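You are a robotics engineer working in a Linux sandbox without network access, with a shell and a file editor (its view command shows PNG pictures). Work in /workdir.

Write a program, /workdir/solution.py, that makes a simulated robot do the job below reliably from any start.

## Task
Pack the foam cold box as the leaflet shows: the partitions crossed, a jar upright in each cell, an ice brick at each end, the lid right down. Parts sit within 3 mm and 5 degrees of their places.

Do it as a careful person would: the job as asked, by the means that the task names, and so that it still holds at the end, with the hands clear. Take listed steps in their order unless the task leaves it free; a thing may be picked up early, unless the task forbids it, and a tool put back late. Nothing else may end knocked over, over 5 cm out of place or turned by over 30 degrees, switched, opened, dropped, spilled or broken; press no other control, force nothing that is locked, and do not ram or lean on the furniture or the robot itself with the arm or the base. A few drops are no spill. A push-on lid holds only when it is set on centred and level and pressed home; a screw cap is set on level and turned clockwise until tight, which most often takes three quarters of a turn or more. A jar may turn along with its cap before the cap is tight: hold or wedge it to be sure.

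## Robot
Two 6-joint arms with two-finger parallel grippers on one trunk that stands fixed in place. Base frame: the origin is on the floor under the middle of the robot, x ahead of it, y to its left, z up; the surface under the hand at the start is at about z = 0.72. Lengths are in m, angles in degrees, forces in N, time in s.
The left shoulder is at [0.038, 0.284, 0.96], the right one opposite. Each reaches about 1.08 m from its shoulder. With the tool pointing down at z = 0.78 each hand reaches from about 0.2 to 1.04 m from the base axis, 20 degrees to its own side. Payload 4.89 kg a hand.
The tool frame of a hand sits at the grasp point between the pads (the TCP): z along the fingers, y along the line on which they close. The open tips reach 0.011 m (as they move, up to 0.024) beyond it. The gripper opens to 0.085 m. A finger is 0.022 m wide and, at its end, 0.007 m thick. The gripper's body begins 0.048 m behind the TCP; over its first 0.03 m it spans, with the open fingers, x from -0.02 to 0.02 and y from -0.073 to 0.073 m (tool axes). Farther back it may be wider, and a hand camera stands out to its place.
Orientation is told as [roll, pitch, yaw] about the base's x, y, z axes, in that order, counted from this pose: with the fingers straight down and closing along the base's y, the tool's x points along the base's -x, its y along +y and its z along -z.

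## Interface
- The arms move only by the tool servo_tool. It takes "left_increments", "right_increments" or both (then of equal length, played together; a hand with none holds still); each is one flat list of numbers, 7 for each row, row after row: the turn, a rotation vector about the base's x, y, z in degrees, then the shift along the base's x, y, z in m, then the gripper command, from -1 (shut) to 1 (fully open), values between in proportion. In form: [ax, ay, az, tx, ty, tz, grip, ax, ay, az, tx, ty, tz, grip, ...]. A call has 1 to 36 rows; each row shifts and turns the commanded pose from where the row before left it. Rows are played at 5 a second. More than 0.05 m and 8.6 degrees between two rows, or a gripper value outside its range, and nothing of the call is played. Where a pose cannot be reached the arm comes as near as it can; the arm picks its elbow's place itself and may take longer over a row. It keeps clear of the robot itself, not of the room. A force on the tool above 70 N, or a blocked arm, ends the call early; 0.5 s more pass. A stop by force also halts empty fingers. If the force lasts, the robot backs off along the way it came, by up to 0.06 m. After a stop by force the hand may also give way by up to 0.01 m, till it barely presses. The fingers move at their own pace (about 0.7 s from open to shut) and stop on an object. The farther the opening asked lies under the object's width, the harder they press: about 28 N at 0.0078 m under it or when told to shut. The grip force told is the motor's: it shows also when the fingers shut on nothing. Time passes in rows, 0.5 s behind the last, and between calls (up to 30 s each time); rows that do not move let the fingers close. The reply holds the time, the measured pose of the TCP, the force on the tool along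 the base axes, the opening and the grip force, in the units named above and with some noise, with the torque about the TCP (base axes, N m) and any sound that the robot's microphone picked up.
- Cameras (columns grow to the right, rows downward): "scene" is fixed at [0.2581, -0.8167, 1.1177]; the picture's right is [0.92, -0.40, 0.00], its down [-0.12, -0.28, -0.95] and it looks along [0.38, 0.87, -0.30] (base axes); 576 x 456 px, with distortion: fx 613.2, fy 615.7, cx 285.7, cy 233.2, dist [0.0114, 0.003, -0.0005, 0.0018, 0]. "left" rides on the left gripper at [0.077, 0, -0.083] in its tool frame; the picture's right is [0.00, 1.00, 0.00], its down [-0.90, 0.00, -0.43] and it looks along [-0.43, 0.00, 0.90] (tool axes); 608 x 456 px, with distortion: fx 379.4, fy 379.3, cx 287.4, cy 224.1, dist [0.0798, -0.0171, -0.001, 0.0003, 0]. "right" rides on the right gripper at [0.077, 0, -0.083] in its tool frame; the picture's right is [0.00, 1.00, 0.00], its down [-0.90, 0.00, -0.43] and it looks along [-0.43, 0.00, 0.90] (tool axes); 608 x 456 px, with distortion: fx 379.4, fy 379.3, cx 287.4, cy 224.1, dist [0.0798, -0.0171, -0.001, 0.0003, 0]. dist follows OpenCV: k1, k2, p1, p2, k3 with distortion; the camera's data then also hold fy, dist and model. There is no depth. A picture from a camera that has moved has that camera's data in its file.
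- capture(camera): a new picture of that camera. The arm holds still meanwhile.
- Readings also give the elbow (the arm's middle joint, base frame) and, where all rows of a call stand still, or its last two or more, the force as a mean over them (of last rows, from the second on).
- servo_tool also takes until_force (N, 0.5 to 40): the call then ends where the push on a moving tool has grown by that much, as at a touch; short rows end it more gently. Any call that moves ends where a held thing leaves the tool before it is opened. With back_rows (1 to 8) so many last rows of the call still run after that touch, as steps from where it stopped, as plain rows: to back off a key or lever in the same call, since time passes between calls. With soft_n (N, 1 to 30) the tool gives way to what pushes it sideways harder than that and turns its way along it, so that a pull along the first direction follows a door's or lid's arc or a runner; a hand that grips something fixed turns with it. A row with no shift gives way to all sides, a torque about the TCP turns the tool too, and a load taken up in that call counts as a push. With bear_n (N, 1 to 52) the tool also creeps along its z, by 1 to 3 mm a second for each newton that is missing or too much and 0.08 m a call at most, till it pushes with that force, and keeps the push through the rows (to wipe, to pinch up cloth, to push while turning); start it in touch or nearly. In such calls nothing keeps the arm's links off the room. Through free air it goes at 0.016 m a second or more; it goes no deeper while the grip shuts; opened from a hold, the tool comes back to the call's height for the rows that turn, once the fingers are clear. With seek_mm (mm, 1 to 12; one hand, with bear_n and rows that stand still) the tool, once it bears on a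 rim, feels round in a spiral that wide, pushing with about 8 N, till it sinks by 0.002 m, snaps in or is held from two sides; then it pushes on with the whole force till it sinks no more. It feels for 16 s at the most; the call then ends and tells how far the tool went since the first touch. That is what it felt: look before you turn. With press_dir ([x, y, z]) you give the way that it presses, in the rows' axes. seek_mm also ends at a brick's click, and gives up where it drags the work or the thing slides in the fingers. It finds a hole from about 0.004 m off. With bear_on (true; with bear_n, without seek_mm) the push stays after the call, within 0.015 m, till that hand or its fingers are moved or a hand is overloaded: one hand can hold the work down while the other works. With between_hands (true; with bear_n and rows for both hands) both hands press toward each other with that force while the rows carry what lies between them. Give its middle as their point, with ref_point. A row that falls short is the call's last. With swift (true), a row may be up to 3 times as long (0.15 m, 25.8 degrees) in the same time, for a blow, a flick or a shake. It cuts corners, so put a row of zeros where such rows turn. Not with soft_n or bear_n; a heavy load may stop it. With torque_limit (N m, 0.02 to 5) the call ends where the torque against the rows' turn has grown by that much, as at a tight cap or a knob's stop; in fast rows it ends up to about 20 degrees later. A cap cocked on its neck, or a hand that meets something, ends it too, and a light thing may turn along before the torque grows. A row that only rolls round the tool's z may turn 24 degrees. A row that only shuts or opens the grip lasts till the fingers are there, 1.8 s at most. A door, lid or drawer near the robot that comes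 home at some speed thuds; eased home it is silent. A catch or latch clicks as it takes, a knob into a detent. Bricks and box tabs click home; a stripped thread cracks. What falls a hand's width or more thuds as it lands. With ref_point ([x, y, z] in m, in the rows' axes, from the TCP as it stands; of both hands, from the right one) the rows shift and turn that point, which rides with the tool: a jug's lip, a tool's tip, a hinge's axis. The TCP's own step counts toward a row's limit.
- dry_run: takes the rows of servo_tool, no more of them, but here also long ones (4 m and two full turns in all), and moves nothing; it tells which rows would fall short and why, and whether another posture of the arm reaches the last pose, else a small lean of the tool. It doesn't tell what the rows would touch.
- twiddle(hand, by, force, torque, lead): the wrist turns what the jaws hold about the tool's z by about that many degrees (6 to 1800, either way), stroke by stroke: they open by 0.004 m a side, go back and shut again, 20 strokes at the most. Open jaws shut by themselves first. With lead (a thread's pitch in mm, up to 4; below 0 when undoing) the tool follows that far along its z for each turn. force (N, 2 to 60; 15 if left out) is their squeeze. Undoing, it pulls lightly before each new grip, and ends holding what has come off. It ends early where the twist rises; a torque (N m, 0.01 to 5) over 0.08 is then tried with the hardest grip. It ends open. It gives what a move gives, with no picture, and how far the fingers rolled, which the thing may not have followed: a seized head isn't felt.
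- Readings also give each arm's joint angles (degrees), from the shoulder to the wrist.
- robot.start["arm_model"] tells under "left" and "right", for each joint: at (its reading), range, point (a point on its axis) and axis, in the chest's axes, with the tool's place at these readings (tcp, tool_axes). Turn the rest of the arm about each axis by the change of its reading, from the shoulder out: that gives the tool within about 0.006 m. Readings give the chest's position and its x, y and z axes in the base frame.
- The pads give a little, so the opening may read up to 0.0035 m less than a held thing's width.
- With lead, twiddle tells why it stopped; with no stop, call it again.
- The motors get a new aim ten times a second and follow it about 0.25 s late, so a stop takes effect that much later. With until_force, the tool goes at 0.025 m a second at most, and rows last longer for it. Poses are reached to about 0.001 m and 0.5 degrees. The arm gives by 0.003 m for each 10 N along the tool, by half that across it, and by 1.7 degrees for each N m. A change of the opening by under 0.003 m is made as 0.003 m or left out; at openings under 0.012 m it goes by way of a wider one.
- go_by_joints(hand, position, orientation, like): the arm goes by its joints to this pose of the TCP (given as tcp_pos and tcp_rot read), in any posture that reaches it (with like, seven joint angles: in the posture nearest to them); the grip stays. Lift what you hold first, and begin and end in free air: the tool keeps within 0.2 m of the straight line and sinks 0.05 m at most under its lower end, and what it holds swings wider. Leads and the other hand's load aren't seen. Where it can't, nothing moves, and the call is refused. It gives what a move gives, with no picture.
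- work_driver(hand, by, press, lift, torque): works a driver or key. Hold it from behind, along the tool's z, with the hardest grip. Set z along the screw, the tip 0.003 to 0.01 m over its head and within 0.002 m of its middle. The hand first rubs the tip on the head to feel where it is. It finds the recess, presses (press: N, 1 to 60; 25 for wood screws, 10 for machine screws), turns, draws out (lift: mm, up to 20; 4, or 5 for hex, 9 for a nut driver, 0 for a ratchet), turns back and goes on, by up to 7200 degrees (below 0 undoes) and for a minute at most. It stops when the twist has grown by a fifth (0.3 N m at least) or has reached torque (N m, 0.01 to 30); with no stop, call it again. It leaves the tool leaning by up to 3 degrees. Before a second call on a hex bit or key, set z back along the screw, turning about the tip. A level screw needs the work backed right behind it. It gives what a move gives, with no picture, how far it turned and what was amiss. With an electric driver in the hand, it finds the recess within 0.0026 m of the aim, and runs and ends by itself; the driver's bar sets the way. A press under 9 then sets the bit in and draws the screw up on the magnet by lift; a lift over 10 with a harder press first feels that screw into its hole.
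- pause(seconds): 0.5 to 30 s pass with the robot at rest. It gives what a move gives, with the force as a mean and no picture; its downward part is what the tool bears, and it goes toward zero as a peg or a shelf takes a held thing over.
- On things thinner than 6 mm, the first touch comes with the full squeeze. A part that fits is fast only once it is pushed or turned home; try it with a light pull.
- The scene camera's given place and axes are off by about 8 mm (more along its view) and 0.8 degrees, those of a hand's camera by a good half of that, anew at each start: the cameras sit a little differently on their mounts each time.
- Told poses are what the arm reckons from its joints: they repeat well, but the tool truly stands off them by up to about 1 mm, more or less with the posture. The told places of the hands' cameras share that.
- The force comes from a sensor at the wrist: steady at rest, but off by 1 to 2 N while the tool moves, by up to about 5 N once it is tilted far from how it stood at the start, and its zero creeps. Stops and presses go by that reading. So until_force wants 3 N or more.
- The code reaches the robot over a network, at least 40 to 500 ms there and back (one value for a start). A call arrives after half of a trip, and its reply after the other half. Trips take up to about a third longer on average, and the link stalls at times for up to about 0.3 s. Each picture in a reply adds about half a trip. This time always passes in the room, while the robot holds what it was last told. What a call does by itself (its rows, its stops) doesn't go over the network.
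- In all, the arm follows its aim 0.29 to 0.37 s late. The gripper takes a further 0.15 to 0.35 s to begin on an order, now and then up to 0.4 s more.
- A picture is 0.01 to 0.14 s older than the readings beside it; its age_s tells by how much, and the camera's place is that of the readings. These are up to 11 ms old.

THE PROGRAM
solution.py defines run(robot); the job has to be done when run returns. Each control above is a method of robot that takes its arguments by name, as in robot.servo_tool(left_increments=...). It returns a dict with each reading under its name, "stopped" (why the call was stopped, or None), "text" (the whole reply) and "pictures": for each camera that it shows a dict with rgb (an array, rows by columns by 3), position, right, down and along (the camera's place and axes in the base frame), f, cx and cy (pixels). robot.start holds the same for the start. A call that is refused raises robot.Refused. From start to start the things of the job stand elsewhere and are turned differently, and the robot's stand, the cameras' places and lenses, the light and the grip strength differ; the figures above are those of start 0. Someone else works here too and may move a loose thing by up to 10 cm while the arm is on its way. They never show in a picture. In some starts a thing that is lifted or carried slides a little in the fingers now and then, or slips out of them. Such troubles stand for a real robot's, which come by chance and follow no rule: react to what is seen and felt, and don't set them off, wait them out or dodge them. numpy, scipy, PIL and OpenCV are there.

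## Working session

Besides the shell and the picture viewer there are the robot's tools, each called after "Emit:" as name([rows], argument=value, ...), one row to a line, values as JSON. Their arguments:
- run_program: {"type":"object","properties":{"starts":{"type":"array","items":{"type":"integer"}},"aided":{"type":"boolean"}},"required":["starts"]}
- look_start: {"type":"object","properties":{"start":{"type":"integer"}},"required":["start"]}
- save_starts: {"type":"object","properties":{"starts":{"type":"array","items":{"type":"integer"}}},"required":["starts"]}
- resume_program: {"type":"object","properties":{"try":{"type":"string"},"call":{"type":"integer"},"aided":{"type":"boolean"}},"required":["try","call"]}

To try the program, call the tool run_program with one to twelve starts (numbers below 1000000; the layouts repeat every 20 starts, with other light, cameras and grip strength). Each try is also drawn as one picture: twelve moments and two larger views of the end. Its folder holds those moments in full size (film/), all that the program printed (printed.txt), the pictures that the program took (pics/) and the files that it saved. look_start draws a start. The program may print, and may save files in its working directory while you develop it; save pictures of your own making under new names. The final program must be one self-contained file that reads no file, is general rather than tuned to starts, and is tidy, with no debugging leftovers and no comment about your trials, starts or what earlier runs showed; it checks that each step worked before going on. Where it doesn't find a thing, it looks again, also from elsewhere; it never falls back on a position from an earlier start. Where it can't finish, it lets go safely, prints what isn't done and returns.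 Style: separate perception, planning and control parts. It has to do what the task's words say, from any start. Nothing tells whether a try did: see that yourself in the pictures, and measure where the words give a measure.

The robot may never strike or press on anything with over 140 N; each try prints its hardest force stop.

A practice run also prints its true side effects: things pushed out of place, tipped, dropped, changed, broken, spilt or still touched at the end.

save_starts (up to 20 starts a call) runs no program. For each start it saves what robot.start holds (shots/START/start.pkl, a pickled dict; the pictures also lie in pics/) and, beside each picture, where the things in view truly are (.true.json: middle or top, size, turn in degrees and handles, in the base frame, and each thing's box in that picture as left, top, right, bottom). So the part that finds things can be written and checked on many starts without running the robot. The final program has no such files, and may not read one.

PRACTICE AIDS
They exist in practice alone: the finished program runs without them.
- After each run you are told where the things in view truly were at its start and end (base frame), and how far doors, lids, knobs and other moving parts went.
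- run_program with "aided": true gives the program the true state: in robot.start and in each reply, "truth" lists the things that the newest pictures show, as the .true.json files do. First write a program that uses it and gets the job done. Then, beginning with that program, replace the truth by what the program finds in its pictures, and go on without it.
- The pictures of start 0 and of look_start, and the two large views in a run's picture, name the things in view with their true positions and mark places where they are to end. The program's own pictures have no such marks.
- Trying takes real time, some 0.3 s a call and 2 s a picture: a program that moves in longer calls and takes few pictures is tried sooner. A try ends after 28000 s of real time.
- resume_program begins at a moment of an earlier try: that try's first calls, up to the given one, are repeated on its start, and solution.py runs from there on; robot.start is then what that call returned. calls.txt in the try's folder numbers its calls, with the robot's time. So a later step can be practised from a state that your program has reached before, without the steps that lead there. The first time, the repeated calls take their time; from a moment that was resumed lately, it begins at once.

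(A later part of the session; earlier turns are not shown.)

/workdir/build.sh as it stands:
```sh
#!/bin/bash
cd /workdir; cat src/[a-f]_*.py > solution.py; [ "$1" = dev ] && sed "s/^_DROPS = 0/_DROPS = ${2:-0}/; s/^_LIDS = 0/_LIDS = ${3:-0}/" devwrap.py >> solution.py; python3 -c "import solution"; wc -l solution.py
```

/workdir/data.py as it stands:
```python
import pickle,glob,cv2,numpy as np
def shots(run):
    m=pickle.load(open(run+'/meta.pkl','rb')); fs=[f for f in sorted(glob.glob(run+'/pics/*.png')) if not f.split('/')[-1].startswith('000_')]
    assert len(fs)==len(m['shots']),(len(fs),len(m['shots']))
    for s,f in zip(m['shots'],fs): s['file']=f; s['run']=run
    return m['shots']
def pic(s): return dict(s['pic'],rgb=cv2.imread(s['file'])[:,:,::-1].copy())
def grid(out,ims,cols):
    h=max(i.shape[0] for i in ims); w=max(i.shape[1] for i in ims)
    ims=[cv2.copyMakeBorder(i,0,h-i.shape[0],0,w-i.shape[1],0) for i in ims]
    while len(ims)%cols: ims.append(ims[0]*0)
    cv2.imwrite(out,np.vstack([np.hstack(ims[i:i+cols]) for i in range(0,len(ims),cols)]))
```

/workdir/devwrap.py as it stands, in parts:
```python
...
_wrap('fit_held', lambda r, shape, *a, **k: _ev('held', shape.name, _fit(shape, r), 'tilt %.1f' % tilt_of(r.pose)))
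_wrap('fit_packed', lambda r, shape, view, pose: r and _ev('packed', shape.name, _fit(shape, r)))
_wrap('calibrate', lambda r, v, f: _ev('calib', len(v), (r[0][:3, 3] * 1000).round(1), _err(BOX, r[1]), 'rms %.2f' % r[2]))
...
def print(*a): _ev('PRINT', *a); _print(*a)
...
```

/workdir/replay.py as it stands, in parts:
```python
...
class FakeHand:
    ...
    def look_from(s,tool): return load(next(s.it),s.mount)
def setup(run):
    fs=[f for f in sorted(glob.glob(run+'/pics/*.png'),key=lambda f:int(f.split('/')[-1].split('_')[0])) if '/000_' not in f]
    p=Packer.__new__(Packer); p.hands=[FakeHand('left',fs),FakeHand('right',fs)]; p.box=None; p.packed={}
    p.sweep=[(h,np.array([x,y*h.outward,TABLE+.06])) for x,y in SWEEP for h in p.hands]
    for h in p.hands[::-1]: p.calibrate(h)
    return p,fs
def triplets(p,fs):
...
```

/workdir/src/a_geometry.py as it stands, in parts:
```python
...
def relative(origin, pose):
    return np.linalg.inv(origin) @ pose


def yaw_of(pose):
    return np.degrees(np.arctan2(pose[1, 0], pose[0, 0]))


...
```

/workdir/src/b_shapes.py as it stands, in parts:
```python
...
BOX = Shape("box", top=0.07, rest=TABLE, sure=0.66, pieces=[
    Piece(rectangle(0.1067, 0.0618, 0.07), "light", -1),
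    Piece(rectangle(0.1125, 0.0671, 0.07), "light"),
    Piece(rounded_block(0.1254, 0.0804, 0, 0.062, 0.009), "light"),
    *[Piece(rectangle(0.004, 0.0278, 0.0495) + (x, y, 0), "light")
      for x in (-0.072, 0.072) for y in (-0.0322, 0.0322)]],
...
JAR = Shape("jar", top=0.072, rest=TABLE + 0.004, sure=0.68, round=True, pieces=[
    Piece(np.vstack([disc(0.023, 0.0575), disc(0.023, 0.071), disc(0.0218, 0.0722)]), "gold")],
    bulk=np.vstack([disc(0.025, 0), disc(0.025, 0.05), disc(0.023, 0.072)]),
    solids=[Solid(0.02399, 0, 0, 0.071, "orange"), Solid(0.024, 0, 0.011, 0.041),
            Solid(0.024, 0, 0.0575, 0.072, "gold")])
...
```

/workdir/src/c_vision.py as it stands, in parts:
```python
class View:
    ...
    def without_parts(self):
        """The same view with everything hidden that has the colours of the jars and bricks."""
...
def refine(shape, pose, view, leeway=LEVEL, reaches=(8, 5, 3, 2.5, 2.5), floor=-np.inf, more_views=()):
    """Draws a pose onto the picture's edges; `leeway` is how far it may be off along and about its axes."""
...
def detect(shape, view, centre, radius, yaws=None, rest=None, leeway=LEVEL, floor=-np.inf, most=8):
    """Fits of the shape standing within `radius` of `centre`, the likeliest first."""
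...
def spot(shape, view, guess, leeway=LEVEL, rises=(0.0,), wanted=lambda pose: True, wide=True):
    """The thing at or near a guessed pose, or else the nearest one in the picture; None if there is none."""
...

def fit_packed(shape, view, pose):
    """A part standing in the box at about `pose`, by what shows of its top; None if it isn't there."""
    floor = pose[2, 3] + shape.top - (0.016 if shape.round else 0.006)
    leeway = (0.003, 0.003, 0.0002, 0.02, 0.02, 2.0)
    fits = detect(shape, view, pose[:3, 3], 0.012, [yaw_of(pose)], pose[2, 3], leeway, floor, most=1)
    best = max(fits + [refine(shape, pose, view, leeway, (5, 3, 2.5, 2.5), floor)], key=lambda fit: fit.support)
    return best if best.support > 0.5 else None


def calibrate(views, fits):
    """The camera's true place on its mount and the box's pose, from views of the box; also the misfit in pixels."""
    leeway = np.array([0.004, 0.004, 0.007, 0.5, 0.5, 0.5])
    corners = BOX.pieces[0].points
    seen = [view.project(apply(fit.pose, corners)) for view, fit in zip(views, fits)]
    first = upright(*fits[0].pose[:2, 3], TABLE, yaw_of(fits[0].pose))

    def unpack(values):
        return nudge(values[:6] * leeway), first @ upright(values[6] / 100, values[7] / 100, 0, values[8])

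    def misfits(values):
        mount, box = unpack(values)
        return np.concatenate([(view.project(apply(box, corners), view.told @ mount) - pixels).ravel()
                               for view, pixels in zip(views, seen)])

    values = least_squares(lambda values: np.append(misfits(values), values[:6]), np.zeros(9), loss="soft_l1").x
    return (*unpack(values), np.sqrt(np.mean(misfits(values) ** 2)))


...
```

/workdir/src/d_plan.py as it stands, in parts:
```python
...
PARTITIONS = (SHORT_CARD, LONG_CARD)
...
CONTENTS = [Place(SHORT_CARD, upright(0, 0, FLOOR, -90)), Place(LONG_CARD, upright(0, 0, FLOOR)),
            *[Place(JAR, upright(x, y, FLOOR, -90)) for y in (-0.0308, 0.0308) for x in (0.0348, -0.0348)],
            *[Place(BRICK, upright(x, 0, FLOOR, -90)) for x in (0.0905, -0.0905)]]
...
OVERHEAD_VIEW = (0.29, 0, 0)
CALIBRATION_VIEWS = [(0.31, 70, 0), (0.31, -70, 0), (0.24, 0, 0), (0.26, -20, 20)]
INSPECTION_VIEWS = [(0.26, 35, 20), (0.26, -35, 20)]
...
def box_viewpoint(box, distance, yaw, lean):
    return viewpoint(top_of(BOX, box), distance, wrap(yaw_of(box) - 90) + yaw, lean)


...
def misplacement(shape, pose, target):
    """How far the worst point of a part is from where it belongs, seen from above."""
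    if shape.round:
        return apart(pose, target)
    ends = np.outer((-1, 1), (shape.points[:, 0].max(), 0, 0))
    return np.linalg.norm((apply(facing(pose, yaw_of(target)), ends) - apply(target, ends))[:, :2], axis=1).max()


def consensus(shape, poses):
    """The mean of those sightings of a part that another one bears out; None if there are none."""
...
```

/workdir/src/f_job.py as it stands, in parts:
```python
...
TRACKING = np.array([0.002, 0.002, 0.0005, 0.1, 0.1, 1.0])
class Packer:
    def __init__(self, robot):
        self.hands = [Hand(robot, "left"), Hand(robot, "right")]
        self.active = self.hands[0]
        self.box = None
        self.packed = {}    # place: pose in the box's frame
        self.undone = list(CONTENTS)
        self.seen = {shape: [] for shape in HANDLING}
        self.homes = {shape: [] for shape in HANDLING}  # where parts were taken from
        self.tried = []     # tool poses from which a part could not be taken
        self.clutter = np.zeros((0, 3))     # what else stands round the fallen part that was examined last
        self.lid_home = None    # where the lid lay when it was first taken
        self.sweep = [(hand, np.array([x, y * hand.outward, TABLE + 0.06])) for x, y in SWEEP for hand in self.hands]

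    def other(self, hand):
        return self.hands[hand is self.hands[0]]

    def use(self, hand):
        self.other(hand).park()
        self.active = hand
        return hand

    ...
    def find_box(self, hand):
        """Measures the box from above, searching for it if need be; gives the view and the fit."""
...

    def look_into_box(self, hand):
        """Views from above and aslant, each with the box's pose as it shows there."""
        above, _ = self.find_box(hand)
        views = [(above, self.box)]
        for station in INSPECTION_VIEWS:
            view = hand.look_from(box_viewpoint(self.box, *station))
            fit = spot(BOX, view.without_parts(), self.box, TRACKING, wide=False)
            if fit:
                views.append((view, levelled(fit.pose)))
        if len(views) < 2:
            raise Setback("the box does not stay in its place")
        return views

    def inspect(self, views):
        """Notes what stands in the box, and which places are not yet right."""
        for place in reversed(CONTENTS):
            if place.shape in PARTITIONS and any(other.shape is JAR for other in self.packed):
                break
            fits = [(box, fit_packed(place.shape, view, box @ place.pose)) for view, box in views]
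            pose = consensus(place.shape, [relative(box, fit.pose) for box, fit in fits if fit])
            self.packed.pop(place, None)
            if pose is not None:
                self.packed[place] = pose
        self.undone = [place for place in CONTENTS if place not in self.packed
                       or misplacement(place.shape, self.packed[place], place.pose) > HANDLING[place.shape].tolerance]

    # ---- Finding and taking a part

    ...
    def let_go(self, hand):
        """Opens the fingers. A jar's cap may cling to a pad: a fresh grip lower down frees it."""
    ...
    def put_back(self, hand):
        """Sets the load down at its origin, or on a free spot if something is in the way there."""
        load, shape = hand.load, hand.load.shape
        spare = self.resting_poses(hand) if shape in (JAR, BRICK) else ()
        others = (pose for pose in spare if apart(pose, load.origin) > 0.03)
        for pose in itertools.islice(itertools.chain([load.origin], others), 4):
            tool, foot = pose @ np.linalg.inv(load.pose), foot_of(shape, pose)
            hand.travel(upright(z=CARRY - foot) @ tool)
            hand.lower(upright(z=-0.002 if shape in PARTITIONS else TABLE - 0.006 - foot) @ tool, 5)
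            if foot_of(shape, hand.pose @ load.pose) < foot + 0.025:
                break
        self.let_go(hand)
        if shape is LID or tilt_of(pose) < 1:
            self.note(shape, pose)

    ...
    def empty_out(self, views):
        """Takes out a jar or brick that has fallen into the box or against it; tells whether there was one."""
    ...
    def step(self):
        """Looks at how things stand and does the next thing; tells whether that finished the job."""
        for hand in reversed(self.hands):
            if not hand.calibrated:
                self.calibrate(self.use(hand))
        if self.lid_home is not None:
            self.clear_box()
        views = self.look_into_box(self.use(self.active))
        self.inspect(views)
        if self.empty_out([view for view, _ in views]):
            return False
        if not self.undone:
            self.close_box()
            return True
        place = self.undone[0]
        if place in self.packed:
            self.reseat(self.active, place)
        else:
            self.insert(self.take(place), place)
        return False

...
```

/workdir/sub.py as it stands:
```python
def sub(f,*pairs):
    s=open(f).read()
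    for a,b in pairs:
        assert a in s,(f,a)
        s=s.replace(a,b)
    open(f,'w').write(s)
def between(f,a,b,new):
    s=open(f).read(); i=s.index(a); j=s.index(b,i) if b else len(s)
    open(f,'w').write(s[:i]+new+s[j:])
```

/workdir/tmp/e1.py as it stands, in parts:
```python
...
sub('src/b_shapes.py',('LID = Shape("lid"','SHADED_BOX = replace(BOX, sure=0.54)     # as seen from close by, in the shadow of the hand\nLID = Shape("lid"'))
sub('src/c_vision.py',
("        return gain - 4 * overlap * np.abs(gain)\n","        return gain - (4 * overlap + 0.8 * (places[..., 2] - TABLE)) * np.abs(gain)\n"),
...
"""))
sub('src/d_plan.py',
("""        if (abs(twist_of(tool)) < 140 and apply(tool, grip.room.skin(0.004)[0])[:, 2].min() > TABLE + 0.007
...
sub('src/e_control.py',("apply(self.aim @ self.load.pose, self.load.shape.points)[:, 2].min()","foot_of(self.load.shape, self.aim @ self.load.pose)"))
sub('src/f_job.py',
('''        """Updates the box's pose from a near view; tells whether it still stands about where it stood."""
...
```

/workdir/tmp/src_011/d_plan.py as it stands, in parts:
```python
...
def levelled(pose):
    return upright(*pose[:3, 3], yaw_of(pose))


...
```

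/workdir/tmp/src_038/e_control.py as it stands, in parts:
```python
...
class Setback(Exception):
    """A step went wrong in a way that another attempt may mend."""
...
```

View /workdir/tmp/o.png

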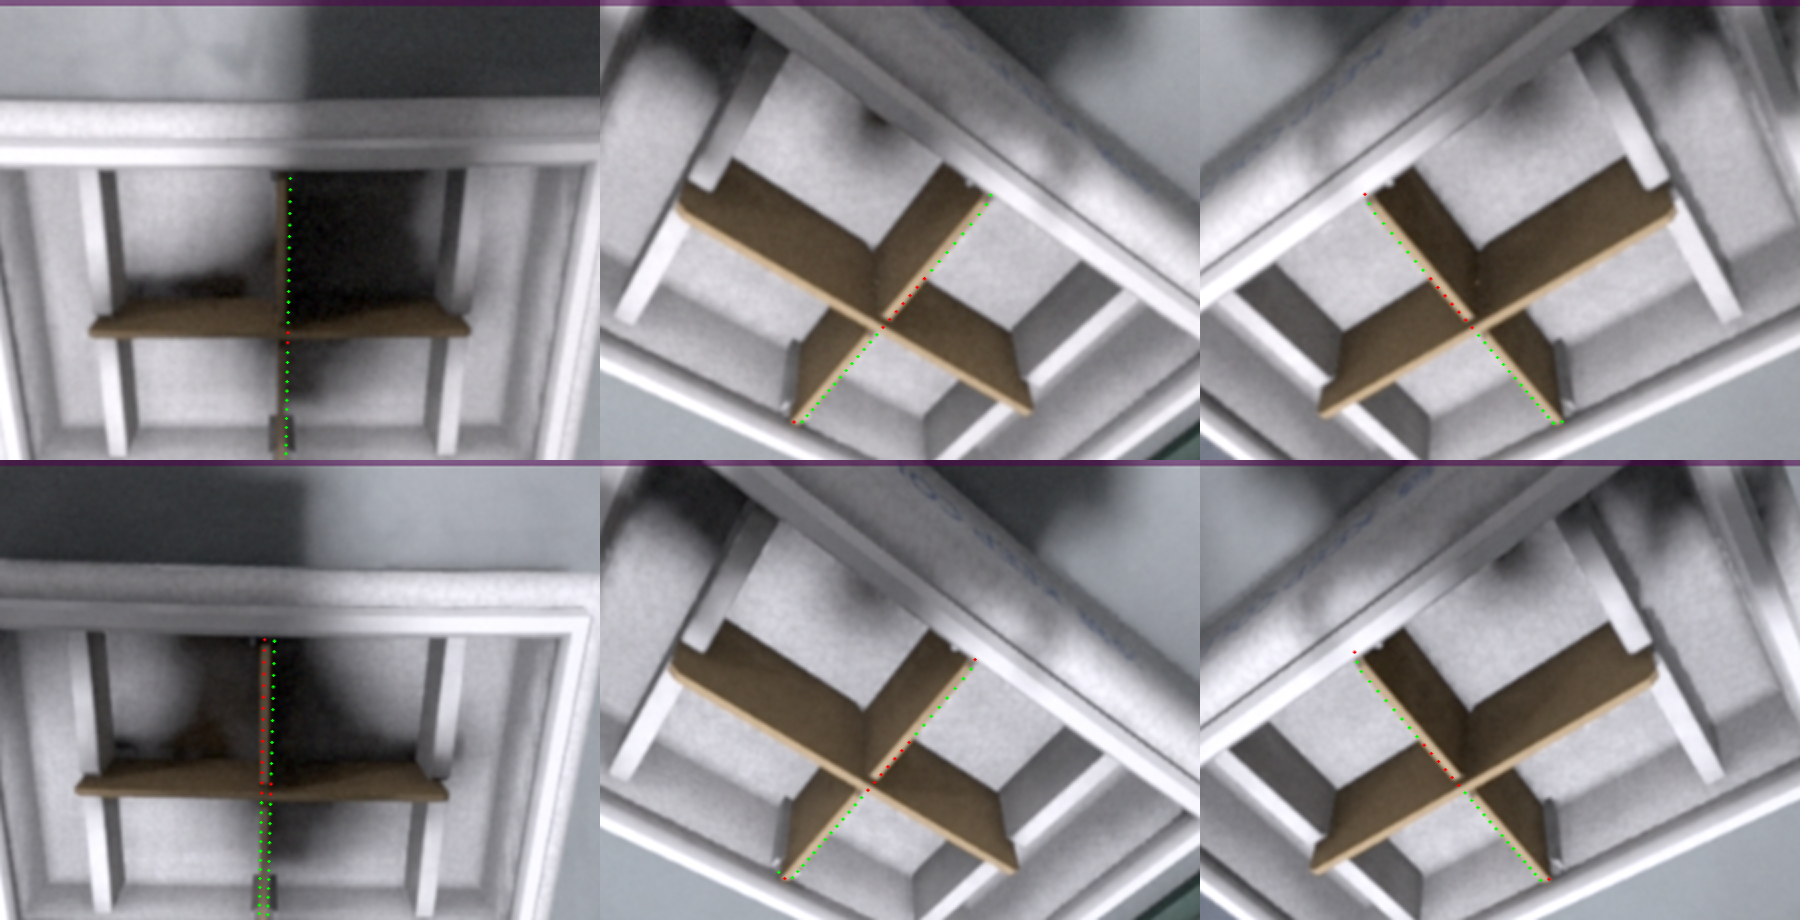

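```bash
cd /workdir && PYTHONPATH=. python3 - <<'EOF'
from sub import *
between('src/c_vision.py',"def fit_packed(","def calibrate(",'''def fit_packed(shape, view, pose, play):
    """A part standing in the box within `play` of `pose`, by what shows of its top; None if it isn't there."""
    floor = pose[2, 3] + shape.top - (0.016 if shape.round else 0.006)
    leeway = (0.003, 0.003, 0.0002, 0.02, 0.02, 2.0)
    fits = detect(shape, view, pose[:3, 3], play, [yaw_of(pose)], pose[2, 3], leeway, floor, most=1) if play else []
    best = max(fits + [refine(shape, pose, view, leeway, (5, 3, 2.5, 2.5), floor)], key=lambda fit: fit.support)
    return best if best.support > 0.5 else None


''')
sub('src/d_plan.py',("CALIBRATION_VIEWS","ALL_ROUND_VIEWS"))
sub('src/f_job.py',("CALIBRATION_VIEWS","ALL_ROUND_VIEWS"),
("""        self.undone = list(CONTENTS)
""","""        self.filled = set()     # places where a part was let go
        self.undone = list(CONTENTS)
"""),
("""                self.let_go(hand)
                if shape in PARTITIONS and excess""","""                self.filled.add(place)
                self.let_go(hand)
                if shape in PARTITIONS and excess"""),
("""        views = self.look_into_box(self.use(self.active))
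        self.inspect(views)
        if self.empty_out([view for view, _ in views]):
""","""        if self.empty_out(self.look_into_box(self.use(self.active))):
"""))
between('src/f_job.py',"    def look_into_box(","            self.packed.pop(place",'''    def look_into_box(self, hand):
        """Inspects the box from above and aslant, and from all round if a part in it is missed; gives the views."""
        above, _ = self.find_box(hand)
        views = [(above, self.box)]
        for stations in (INSPECTION_VIEWS, ALL_ROUND_VIEWS):
            for station in stations:
                view = hand.look_from(box_viewpoint(self.box, *station))
                fit = spot(BOX, view.without_parts(), self.box, TRACKING, wide=False)
                if fit:
                    views.append((view, levelled(fit.pose)))
            if len(views) < 2:
                raise Setback("the box does not stay in its place")
            self.inspect(views)
            if self.filled <= set(self.packed):
                break
        return [view for view, _ in views[:3]]

    def inspect(self, views):
        """Notes what stands in the box and which places are not yet right, from views with the box's pose in each."""
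        for place in reversed(CONTENTS):
            grooved = place.shape in PARTITIONS
            if grooved and any(other.shape is JAR for other in self.packed):
                break
            fits = [(box, fit_packed(place.shape, view, box @ place.pose, play=0 if grooved else 0.012))
                    for view, box in views]
            pose = consensus(place.shape, [relative(box, fit.pose) for box, fit in fits if fit])
''')
sub('devwrap.py',("lambda r, shape, view, pose: r and","lambda r, shape, view, pose, play: r and"))
EOF
./build.sh; awk 'length>120 {print FILENAME": "FNR": "$0}' src/*.py
cat > t47.py <<'EOF'
from replay import *
from multiprocessing import Pool
def job(run):
    p,fs=setup(run); rows=[]
    for i,views in triplets(p,fs):
        p.inspect(views)
        for k,place in enumerate(CONTENTS):
            g=place.shape in PARTITIONS
            if g and any(o.shape is JAR for o in p.packed): continue
            fits=[(box,fit_packed(place.shape,v,box@place.pose,0 if g else .012)) for v,box in views]
            poses=[relative(b,f.pose) for b,f in fits if f]
            if poses:
                d=sorted(misplacement(place.shape,a,b)*1000 for a,b in itertools.combinations(poses,2))
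                rows.append((run[5:],i,k,place.shape.name,len(views),[round(float(f.support),2) for _,f in fits if f],[round(float(x),1) for x in d],place in p.packed and round(misplacement(place.shape,p.packed[place],place.pose)*1000,1)))
    return rows,' '.join('%s%.1f'%(pl.shape.name[0],misplacement(pl.shape,p.packed[pl],pl.pose)*1000) for pl in CONTENTS if pl in p.packed)
runs=sorted(glob.glob('runs/%s*'%sys.argv[1])); res=Pool(2).map(job,runs)
rows=sum((r for r,_ in res),[])
for run,(_,s) in zip(runs,res): print(run[5:],s)
for n in {r[3] for r in rows}:
    rs=[r for r in rows if r[3]==n]
    print(n,len(rs),'nfits',Counter(len(r[5]) for r in rs),'closest pair pct',np.percentile([r[6][0] for r in rs if r[6]],[50,90,100]),'widest',np.percentile([r[6][-1] for r in rs if r[6]],[50,90,100]),'2nd support',np.percentile([sorted(r[5])[-2] for r in rs if r[6]],[0,10,50]))
for r in rows:
    if len(r[5])<3 or r[6][0]>2 or r[7] is False: print(r)
EOF
time OMP_NUM_THREADS=1 python3 t47.py 038 | cut -c1-220 | head -70
```

```text
1867 solution.py
038_start100 s0.6 l0.7 j0.2 j0.9 j1.4 j0.5 i0.5 i1.6
038_start101 s0.5 l0.8 j0.6 j0.4 j0.7 j0.9 i0.6 i1.1
038_start102 s0.2 l0.7 j0.8 j0.6 j1.0 j0.4 i0.9 i1.1
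038_start103 s0.4 l0.9 j0.6 j0.5 j1.0 j0.9 i0.6 i0.6
038_start104 s0.3 l1.4 j1.3 j0.4 j0.3 j1.0 i1.1 i2.2
038_start105 s0.6 l0.7 j0.4 j0.4 j0.8 j0.8 i1.3 i1.3
038_start106 s0.4 l0.6
038_start107 s0.4 l1.3 j0.7 j0.5 j0.5 j1.4 i0.8 i1.5
038_start108 s0.3 l0.8 j0.3 j1.1 j0.9 j0.8 i0.8 i1.4
038_start109 s0.5 l0.6 j1.0 j0.7 j0.9 j0.2 i0.6 i0.6
038_start110 s0.3 l0.5 j0.3 j0.6 j2.0 j0.3 i0.9 i0.7
038_start111 s0.5 l0.6 j0.9 j0.5 j1.0 j0.2 i0.7 i1.6
short partition 25 nfits Counter({3: 25}) closest pair pct [0.6 0.9 1. ] widest [1.7  2.36 2.5 ] 2nd support [0.71 0.74 0.8 ]
jar 204 nfits Counter({3: 204}) closest pair pct [0.4 1.1 1.6] widest [0.8 2.4 2.9] 2nd support [0.71 0.81 0.92]
ice brick 33 nfits Counter({3: 33}) closest pair pct [0.7 1.1 1.2] widest [1.4 2.  2.4] 2nd support [0.79  0.814 0.9  ]
long partition 13 nfits Counter({3: 13}) closest pair pct [0.5  1.08 1.2 ] widest [1.1 1.4 1.5] 2nd support [0.75  0.762 0.88 ]
real	1m50.382s
user	3m30.340s
sys	0m1.077s
```

Emit:
run_program(starts=[112,113,114,115,116,117,118,119,126,140,161,182], aided=false)

```text
start 112: the program ran to its end; ended at 508 s after 270 calls; force stops 0; side effects: none; picture: runs/039_start112/film.png
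truly, at the start (base frame, m): foam cold box middle [0.691, -0.044, 0.755], turned -90.0 degrees; short partition middle [0.615, 0.297, 0.754], turned -88.0 degrees; long partition middle [0.667, 0.299, 0.754], turned -88.0 degrees; crab roe jar middle [0.693, -0.245, 0.76], turned -96.0 degrees; crab roe jar middle [0.685, -0.329, 0.76], turned -96.0 degrees; crab roe jar middle [0.612, -0.237, 0.76], turned -96.0 degrees; crab roe jar middle [0.603, -0.321, 0.76], turned -96.0 degrees; blue ice brick middle [0.802, -0.259, 0.759], turned -96.0 degrees; blue ice brick middle [0.794, -0.338, 0.759], turned -96.0 degrees; foam lid middle [0.793, 0.304, 0.759], turned -88.0 degrees; red tape gun middle [0.703, -0.486, 0.749], turned 2.0 degrees; new waybill label middle [0.645, -0.615, 0.795], turned -90.0 degrees; jar tray middle [0.714, -0.29, 0.727], turned -96.0 degrees; label feeder middle [0.671, -0.615, 0.757], turned -90.0 degrees; partition rack middle [0.735, 0.302, 0.732], turned -88.0 degrees
truly, at the end (base frame, m): foam cold box middle [0.692, -0.044, 0.755], turned -90.0 degrees; foam lid middle [0.692, -0.045, 0.812], turned -90.0 degrees; new waybill label middle [0.645, -0.615, 0.795], turned -90.0 degrees; red tape gun middle [0.703, -0.486, 0.749], turned 2.0 degrees; label feeder middle [0.671, -0.615, 0.757], turned -90.0 degrees; jar tray middle [0.714, -0.29, 0.727], turned -96.0 degrees; partition rack middle [0.735, 0.302, 0.732], turned -88.0 degrees
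Done: the box is packed and the lid is right down.

start 113: the program ran to its end; ended at 504 s after 273 calls; force stops 0; side effects: none; picture: runs/039_start113/film.png
truly, at the start (base frame, m): foam cold box middle [0.706, 0.009, 0.755], turned -83.0 degrees; short partition middle [0.648, 0.349, 0.754], turned -88.0 degrees; long partition middle [0.7, 0.35, 0.754], turned -88.0 degrees; crab roe jar middle [0.74, -0.209, 0.76], turned -84.0 degrees; crab roe jar middle [0.748, -0.292, 0.76], turned -84.0 degrees; crab roe jar middle [0.658, -0.217, 0.76], turned -84.0 degrees; crab roe jar middle [0.666, -0.3, 0.76], turned -84.0 degrees; blue ice brick middle [0.849, -0.2, 0.759], turned -84.0 degrees; blue ice brick middle [0.857, -0.279, 0.759], turned -84.0 degrees; foam lid middle [0.826, 0.355, 0.759], turned -88.0 degrees; new waybill label middle [0.695, -0.565, 0.795], turned -90.0 degrees; red tape gun middle [0.754, -0.436, 0.749], turned 2.0 degrees; jar tray middle [0.769, -0.248, 0.727], turned -84.0 degrees; label feeder middle [0.721, -0.565, 0.757], turned -90.0 degrees; partition rack middle [0.768, 0.353, 0.732], turned -88.0 degrees
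truly, at the end (base frame, m): foam cold box middle [0.706, 0.01, 0.755], turned -82.0 degrees; foam lid middle [0.706, 0.01, 0.812], turned -82.0 degrees; new waybill label middle [0.695, -0.565, 0.795], turned -90.0 degrees; label feeder middle [0.721, -0.565, 0.757], turned -90.0 degrees; red tape gun middle [0.754, -0.436, 0.749], turned 2.0 degrees
Done: the box is packed and the lid is right down.

start 114: the program ran to its end; ended at 486 s after 267 calls; force stops 0; side effects: none; picture: runs/039_start114/film.png
truly, at the start (base frame, m): foam cold box middle [0.662, -0.053, 0.755], turned -90.0 degrees; short partition middle [0.563, 0.3, 0.754], turned -95.0 degrees; long partition middle [0.615, 0.295, 0.754], turned -95.0 degrees; crab roe jar middle [0.682, -0.249, 0.76], turned -93.0 degrees; crab roe jar middle [0.677, -0.333, 0.76], turned -93.0 degrees; crab roe jar middle [0.6, -0.244, 0.76], turned -93.0 degrees; crab roe jar middle [0.596, -0.328, 0.76], turned -93.0 degrees; blue ice brick middle [0.792, -0.257, 0.759], turned -93.0 degrees; blue ice brick middle [0.787, -0.337, 0.759], turned -93.0 degrees; foam lid middle [0.74, 0.284, 0.759], turned -95.0 degrees; new waybill label middle [0.645, -0.615, 0.795], turned -90.0 degrees; red tape gun middle [0.704, -0.486, 0.749], turned 2.0 degrees; label feeder middle [0.671, -0.615, 0.757], turned -90.0 degrees; partition rack middle [0.682, 0.289, 0.732], turned -95.0 degrees; jar tray middle [0.705, -0.292, 0.727], turned -93.0 degrees
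truly, at the end (base frame, m): foam cold box middle [0.662, -0.053, 0.755], turned -90.0 degrees; foam lid middle [0.662, -0.054, 0.812], turned -90.0 degrees; new waybill label middle [0.645, -0.615, 0.795], turned -90.0 degrees; red tape gun middle [0.704, -0.486, 0.749], turned 2.0 degrees; label feeder middle [0.671, -0.615, 0.757], turned -90.0 degrees; partition rack middle [0.682, 0.289, 0.732], turned -95.0 degrees; jar tray middle [0.705, -0.292, 0.727], turned -93.0 degrees
Done: the box is packed and the lid is right down.

start 115: the program ran to its end; ended at 548 s after 286 calls; force stops 0; side effects: none; picture: runs/039_start115/film.png
truly, at the start (base frame, m): foam cold box middle [0.709, -0.042, 0.755], turned -86.0 degrees; short partition middle [0.572, 0.285, 0.754], turned -92.0 degrees; long partition middle [0.624, 0.284, 0.754], turned -92.0 degrees; crab roe jar middle [0.69, -0.254, 0.76], turned -90.0 degrees; crab roe jar middle [0.69, -0.338, 0.76], turned -90.0 degrees; crab roe jar middle [0.608, -0.254, 0.76], turned -90.0 degrees; crab roe jar middle [0.608, -0.338, 0.76], turned -90.0 degrees; blue ice brick middle [0.8, -0.256, 0.759], turned -90.0 degrees; blue ice brick middle [0.8, -0.336, 0.759], turned -90.0 degrees; foam lid middle [0.75, 0.28, 0.759], turned -92.0 degrees; new waybill label middle [0.645, -0.615, 0.795], turned -90.0 degrees; red tape gun middle [0.704, -0.486, 0.749], turned 2.0 degrees; label feeder middle [0.671, -0.615, 0.757], turned -90.0 degrees; jar tray middle [0.715, -0.296, 0.727], turned -90.0 degrees; partition rack middle [0.692, 0.282, 0.732], turned -92.0 degrees
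truly, at the end (base frame, m): foam cold box middle [0.709, -0.041, 0.755], turned -86.0 degrees; foam lid middle [0.71, -0.042, 0.812], turned -86.0 degrees; new waybill label middle [0.645, -0.615, 0.795], turned -90.0 degrees; red tape gun middle [0.704, -0.486, 0.749], turned 2.0 degrees; label feeder middle [0.671, -0.615, 0.757], turned -90.0 degrees; partition rack middle [0.692, 0.282, 0.732], turned -92.0 degrees; jar tray middle [0.715, -0.296, 0.727], turned -90.0 degrees
Done: the box is packed and the lid is right down.

start 116: the program ran to its end; ended at 594 s after 268 calls; force stops 0; side effects: none; picture: runs/039_start116/film.png
truly, at the start (base frame, m): foam cold box middle [0.718, -0.042, 0.755], turned -90.0 degrees; short partition middle [0.567, 0.307, 0.754], turned -98.0 degrees; long partition middle [0.619, 0.3, 0.754], turned -98.0 degrees; crab roe jar middle [0.665, -0.26, 0.76], turned -93.0 degrees; crab roe jar middle [0.66, -0.344, 0.76], turned -93.0 degrees; crab roe jar middle [0.583, -0.256, 0.76], turned -93.0 degrees; crab roe jar middle [0.578, -0.34, 0.76], turned -93.0 degrees; blue ice brick middle [0.774, -0.268, 0.759], turned -93.0 degrees; blue ice brick middle [0.77, -0.348, 0.759], turned -93.0 degrees; foam lid middle [0.741, 0.315, 0.759], turned -89.0 degrees; new waybill label middle [0.645, -0.615, 0.795], turned -90.0 degrees; red tape gun middle [0.704, -0.486, 0.749], turned 2.0 degrees; jar tray middle [0.687, -0.304, 0.727], turned -93.0 degrees; label feeder middle [0.671, -0.615, 0.757], turned -90.0 degrees; partition rack middle [0.686, 0.29, 0.732], turned -98.0 degrees
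truly, at the end (base frame, m): foam cold box middle [0.718, -0.043, 0.755], turned -90.0 degrees; foam lid middle [0.717, -0.043, 0.812], turned -90.0 degrees; new waybill label middle [0.645, -0.615, 0.795], turned -90.0 degrees; red tape gun middle [0.704, -0.486, 0.749], turned 2.0 degrees; label feeder middle [0.671, -0.615, 0.757], turned -90.0 degrees; partition rack middle [0.684, 0.29, 0.732], turned -98.0 degrees; jar tray middle [0.687, -0.304, 0.727], turned -93.0 degrees
Done: the box is packed and the lid is right down.

start 117: the program ran to its end; ended at 490 s after 273 calls; force stops 0; side effects: none; picture: runs/039_start117/film.png
truly, at the start (base frame, m): foam cold box middle [0.7, -0.04, 0.755], turned -90.0 degrees; short partition middle [0.584, 0.302, 0.754], turned -97.0 degrees; long partition middle [0.636, 0.295, 0.754], turned -97.0 degrees; crab roe jar middle [0.658, -0.246, 0.76], turned -96.0 degrees; crab roe jar middle [0.649, -0.33, 0.76], turned -96.0 degrees; crab roe jar middle [0.577, -0.237, 0.76], turned -96.0 degrees; crab roe jar middle [0.568, -0.321, 0.76], turned -96.0 degrees; blue ice brick middle [0.767, -0.26, 0.759], turned -96.0 degrees; blue ice brick middle [0.759, -0.339, 0.759], turned -96.0 degrees; foam lid middle [0.796, 0.313, 0.759], turned -10.0 degrees; new waybill label middle [0.645, -0.615, 0.795], turned -90.0 degrees; red tape gun middle [0.703, -0.486, 0.749], turned 2.0 degrees; label feeder middle [0.671, -0.615, 0.757], turned -90.0 degrees; jar tray middle [0.679, -0.291, 0.727], turned -96.0 degrees; partition rack middle [0.703, 0.287, 0.732], turned -97.0 degrees
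truly, at the end (base frame, m): foam cold box middle [0.7, -0.04, 0.755], turned -90.0 degrees; foam lid middle [0.701, -0.04, 0.812], turned -90.0 degrees; new waybill label middle [0.645, -0.615, 0.795], turned -90.0 degrees; red tape gun middle [0.703, -0.486, 0.749], turned 2.0 degrees; label feeder middle [0.671, -0.615, 0.757], turned -90.0 degrees; jar tray middle [0.679, -0.291, 0.727], turned -96.0 degrees; partition rack middle [0.703, 0.287, 0.732], turned -97.0 degrees
truly, parts that move: new brown carton left bottom flap turns from 90 (shut) to 0 (open) degrees: 0 at the start, 0 to 0 on the way, 0 at the end; new brown carton front bottom flap turns from 90 (shut) to 0 (open) degrees: 0 at the start, 0 to 0 on the way, 0 at the end; new brown carton back bottom flap turns from 90 (shut) to 0 (open) degrees: 0 at the start, 0 to 0 on the way, 0 at the end; new brown carton right bottom flap turns from 90 (shut) to 0 (open) degrees: -0 at the start, -0 to -0 on the way, -0 at the end
Done: the box is packed and the lid is right down.

start 118: the program ran to its end; ended at 592 s after 278 calls; force stops 0; side effects: none; picture: runs/039_start118/film.png
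truly, at the start (base frame, m): foam cold box middle [0.738, 0.055, 0.755], turned -109.0 degrees; short partition middle [0.615, 0.394, 0.754], turned -92.0 degrees; long partition middle [0.667, 0.392, 0.754], turned -92.0 degrees; crab roe jar middle [0.709, -0.163, 0.76], turned -93.0 degrees; crab roe jar middle [0.705, -0.247, 0.76], turned -93.0 degrees; crab roe jar middle [0.627, -0.159, 0.76], turned -93.0 degrees; crab roe jar middle [0.623, -0.243, 0.76], turned -93.0 degrees; blue ice brick middle [0.819, -0.171, 0.759], turned -93.0 degrees; blue ice brick middle [0.814, -0.251, 0.759], turned -93.0 degrees; foam lid middle [0.793, 0.387, 0.759], turned -92.0 degrees; jar tray middle [0.732, -0.207, 0.727], turned -93.0 degrees; red tape gun middle [0.753, -0.386, 0.749], turned 2.0 degrees; new waybill label middle [0.695, -0.515, 0.795], turned -90.0 degrees; label feeder middle [0.721, -0.515, 0.757], turned -90.0 degrees; partition rack middle [0.735, 0.389, 0.732], turned -92.0 degrees
truly, at the end (base frame, m): foam cold box middle [0.739, 0.055, 0.755], turned -109.0 degrees; foam lid middle [0.74, 0.054, 0.812], turned -109.0 degrees; new waybill label middle [0.695, -0.515, 0.795], turned -90.0 degrees; label feeder middle [0.721, -0.515, 0.757], turned -90.0 degrees; partition rack middle [0.735, 0.389, 0.732], turned -92.0 degrees; red tape gun middle [0.753, -0.386, 0.749], turned 2.0 degrees
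Done: the box is packed and the lid is right down.

start 119: the program ran to its end; ended at 305 s after 156 calls; force stops 0; side effects: none; picture: runs/039_start119/film.png
truly, at the start (base frame, m): foam cold box middle [0.686, -0.044, 0.755], turned -111.0 degrees; short partition middle [0.582, 0.309, 0.754], turned -99.0 degrees; long partition middle [0.633, 0.302, 0.754], turned -99.0 degrees; crab roe jar middle [0.674, -0.26, 0.76], turned -93.0 degrees; crab roe jar middle [0.67, -0.344, 0.76], turned -93.0 degrees; crab roe jar middle [0.592, -0.256, 0.76], turned -93.0 degrees; crab roe jar middle [0.588, -0.34, 0.76], turned -93.0 degrees; blue ice brick middle [0.784, -0.268, 0.759], turned -93.0 degrees; blue ice brick middle [0.78, -0.348, 0.759], turned -93.0 degrees; foam lid middle [0.757, 0.283, 0.759], turned -99.0 degrees; jar tray middle [0.697, -0.304, 0.727], turned -93.0 degrees; partition rack middle [0.7, 0.291, 0.732], turned -99.0 degrees; red tape gun middle [0.704, -0.486, 0.749], turned 2.0 degrees; new waybill label middle [0.645, -0.615, 0.795], turned -90.0 degrees; label feeder middle [0.671, -0.615, 0.757], turned -90.0 degrees
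truly, at the end (base frame, m): foam cold box middle [0.686, -0.044, 0.755], turned -111.0 degrees; short partition middle [0.685, -0.044, 0.759], turned 159.0 degrees; long partition middle [0.633, 0.302, 0.754], turned -99.0 degrees; crab roe jar middle [0.674, -0.26, 0.76], turned -93.0 degrees; crab roe jar middle [0.67, -0.344, 0.76], turned -93.0 degrees; crab roe jar middle [0.592, -0.256, 0.76], turned -93.0 degrees; crab roe jar middle [0.588, -0.34, 0.76], turned -93.0 degrees; blue ice brick middle [0.784, -0.268, 0.759], turned -93.0 degrees; blue ice brick middle [0.78, -0.348, 0.759], turned -93.0 degrees; foam lid middle [0.729, 0.29, 0.759], turned -98.0 degrees; new waybill label middle [0.645, -0.615, 0.795], turned -90.0 degrees; red tape gun middle [0.704, -0.486, 0.749], turned 2.0 degrees; label feeder middle [0.671, -0.615, 0.757], turned -90.0 degrees; jar tray middle [0.697, -0.304, 0.727], turned -93.0 degrees; partition rack middle [0.7, 0.291, 0.732], turned -99.0 degrees
Setback: the fingers met something on the way to the long partition.
Setback: the fingers met something on the way to the long partition.
Setback: the fingers met something on the way to the long partition.
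Setback: the fingers met something on the way to the long partition.
Setback: the fingers met something on the way to the long partition.
Setback: the fingers met something on the way to the long partition.
Setback: the fingers met something on the way to the long partition.
Not in place: long partition, jar, jar, jar, jar, ice brick, ice brick, lid.

start 126: the program ran to its end; ended at 490 s after 269 calls; force stops 0; side effects: none; picture: runs/039_start126/film.png
truly, at the start (base frame, m): foam cold box middle [0.7, 0.101, 0.755], turned -90.0 degrees; short partition middle [0.552, 0.43, 0.754], turned -88.0 degrees; long partition middle [0.604, 0.431, 0.754], turned -88.0 degrees; crab roe jar middle [0.696, -0.115, 0.76], turned -89.0 degrees; crab roe jar middle [0.698, -0.199, 0.76], turned -89.0 degrees; crab roe jar middle [0.614, -0.117, 0.76], turned -89.0 degrees; crab roe jar middle [0.616, -0.201, 0.76], turned -89.0 degrees; blue ice brick middle [0.806, -0.114, 0.759], turned -89.0 degrees; blue ice brick middle [0.808, -0.194, 0.759], turned -89.0 degrees; foam lid middle [0.73, 0.435, 0.759], turned -88.0 degrees; new waybill label middle [0.645, -0.465, 0.795], turned -90.0 degrees; red tape gun middle [0.703, -0.336, 0.749], turned 2.0 degrees; label feeder middle [0.671, -0.465, 0.757], turned -90.0 degrees; partition rack middle [0.672, 0.434, 0.732], turned -88.0 degrees; jar tray middle [0.722, -0.156, 0.727], turned -89.0 degrees
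truly, at the end (base frame, m): foam cold box middle [0.701, 0.101, 0.755], turned -90.0 degrees; foam lid middle [0.701, 0.101, 0.812], turned -90.0 degrees; new waybill label middle [0.645, -0.465, 0.795], turned -90.0 degrees; label feeder middle [0.671, -0.465, 0.757], turned -90.0 degrees; partition rack middle [0.672, 0.434, 0.732], turned -88.0 degrees; red tape gun middle [0.703, -0.336, 0.749], turned 2.0 degrees
Done: the box is packed and the lid is right down.

start 140: the program ran to its end; ended at 551 s after 265 calls; force stops 0; side effects: none; picture: runs/039_start140/film.png
truly, at the start (base frame, m): foam cold box middle [0.659, -0.045, 0.755], turned -90.0 degrees; short partition middle [0.528, 0.3, 0.754], turned -93.0 degrees; long partition middle [0.58, 0.297, 0.754], turned -93.0 degrees; crab roe jar middle [0.607, -0.248, 0.76], turned -85.0 degrees; crab roe jar middle [0.614, -0.331, 0.76], turned -85.0 degrees; crab roe jar middle [0.525, -0.254, 0.76], turned -85.0 degrees; crab roe jar middle [0.532, -0.338, 0.76], turned -85.0 degrees; blue ice brick middle [0.717, -0.241, 0.759], turned -85.0 degrees; blue ice brick middle [0.723, -0.32, 0.759], turned -85.0 degrees; foam lid middle [0.706, 0.29, 0.759], turned -93.0 degrees; jar tray middle [0.635, -0.287, 0.727], turned -85.0 degrees; red tape gun middle [0.653, -0.486, 0.749], turned 2.0 degrees; partition rack middle [0.648, 0.293, 0.732], turned -93.0 degrees; new waybill label middle [0.595, -0.615, 0.795], turned -90.0 degrees; label feeder middle [0.621, -0.615, 0.757], turned -90.0 degrees
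truly, at the end (base frame, m): foam cold box middle [0.658, -0.045, 0.755], turned -90.0 degrees; foam lid middle [0.658, -0.045, 0.812], turned -90.0 degrees; new waybill label middle [0.595, -0.615, 0.795], turned -90.0 degrees; red tape gun middle [0.653, -0.486, 0.749], turned 2.0 degrees; label feeder middle [0.621, -0.615, 0.757], turned -90.0 degrees; jar tray middle [0.635, -0.287, 0.727], turned -85.0 degrees; partition rack middle [0.646, 0.293, 0.732], turned -94.0 degrees
Done: the box is packed and the lid is right down.

start 161: the program ran to its end; ended at 561 s after 266 calls; force stops 0; side effects: none; picture: runs/039_start161/film.png
truly, at the start (base frame, m): foam cold box middle [0.7, -0.04, 0.755], turned -90.0 degrees; short partition middle [0.586, 0.291, 0.754], turned -89.0 degrees; long partition middle [0.638, 0.292, 0.754], turned -89.0 degrees; crab roe jar middle [0.66, -0.248, 0.76], turned -96.0 degrees; crab roe jar middle [0.651, -0.332, 0.76], turned -96.0 degrees; crab roe jar middle [0.578, -0.24, 0.76], turned -96.0 degrees; crab roe jar middle [0.569, -0.323, 0.76], turned -96.0 degrees; blue ice brick middle [0.769, -0.262, 0.759], turned -96.0 degrees; blue ice brick middle [0.76, -0.342, 0.759], turned -96.0 degrees; foam lid middle [0.764, 0.295, 0.759], turned -89.0 degrees; jar tray middle [0.68, -0.293, 0.727], turned -96.0 degrees; red tape gun middle [0.704, -0.486, 0.749], turned 2.0 degrees; new waybill label middle [0.645, -0.615, 0.795], turned -90.0 degrees; partition rack middle [0.706, 0.294, 0.732], turned -89.0 degrees; label feeder middle [0.671, -0.615, 0.757], turned -90.0 degrees
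truly, at the end (base frame, m): foam cold box middle [0.701, -0.04, 0.755], turned -90.0 degrees; foam lid middle [0.701, -0.041, 0.812], turned -90.0 degrees; new waybill label middle [0.645, -0.615, 0.795], turned -90.0 degrees; red tape gun middle [0.704, -0.486, 0.749], turned 2.0 degrees; label feeder middle [0.671, -0.615, 0.757], turned -90.0 degrees; jar tray middle [0.68, -0.293, 0.727], turned -96.0 degrees; partition rack middle [0.706, 0.294, 0.732], turned -89.0 degrees
Done: the box is packed and the lid is right down.

start 182: the program ran to its end; ended at 518 s after 268 calls; force stops 0; side effects: none; picture: runs/039_start182/film.png
truly, at the start (base frame, m): foam cold box middle [0.742, -0.091, 0.755], turned -91.0 degrees; short partition middle [0.629, 0.254, 0.754], turned -91.0 degrees; long partition middle [0.681, 0.253, 0.754], turned -91.0 degrees; crab roe jar middle [0.724, -0.301, 0.76], turned -84.0 degrees; crab roe jar middle [0.733, -0.385, 0.76], turned -84.0 degrees; crab roe jar middle [0.643, -0.31, 0.76], turned -84.0 degrees; crab roe jar middle [0.652, -0.393, 0.76], turned -84.0 degrees; blue ice brick middle [0.834, -0.292, 0.759], turned -84.0 degrees; blue ice brick middle [0.842, -0.371, 0.759], turned -84.0 degrees; foam lid middle [0.807, 0.251, 0.759], turned -91.0 degrees; new waybill label middle [0.695, -0.665, 0.795], turned -90.0 degrees; red tape gun middle [0.753, -0.536, 0.749], turned 2.0 degrees; label feeder middle [0.721, -0.665, 0.757], turned -90.0 degrees; jar tray middle [0.754, -0.34, 0.727], turned -84.0 degrees; partition rack middle [0.749, 0.252, 0.732], turned -91.0 degrees
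truly, at the end (base frame, m): foam cold box middle [0.742, -0.091, 0.755], turned -90.0 degrees; foam lid middle [0.741, -0.092, 0.812], turned -90.0 degrees; new waybill label middle [0.695, -0.665, 0.795], turned -90.0 degrees
Done: the box is packed and the lid is right down.
```

```bash
cd /workdir && python3 - <<'EOF'
from data import *
fs=[f for f in sorted(glob.glob('runs/039_start119/pics/*.png')) if '/000_' not in f]
ims=[]
for i in (14,15,16,21,22,26):
    f=fs[i]; im=cv2.imread(f); cv2.putText(im,'%d %s'%(i,f.split('/')[-1][:5]),(3,14),0,.5,(0,255,255)); ims.append(im)
grid('tmp/o.png',ims,3)
EOF
```

```text
(no output)
```

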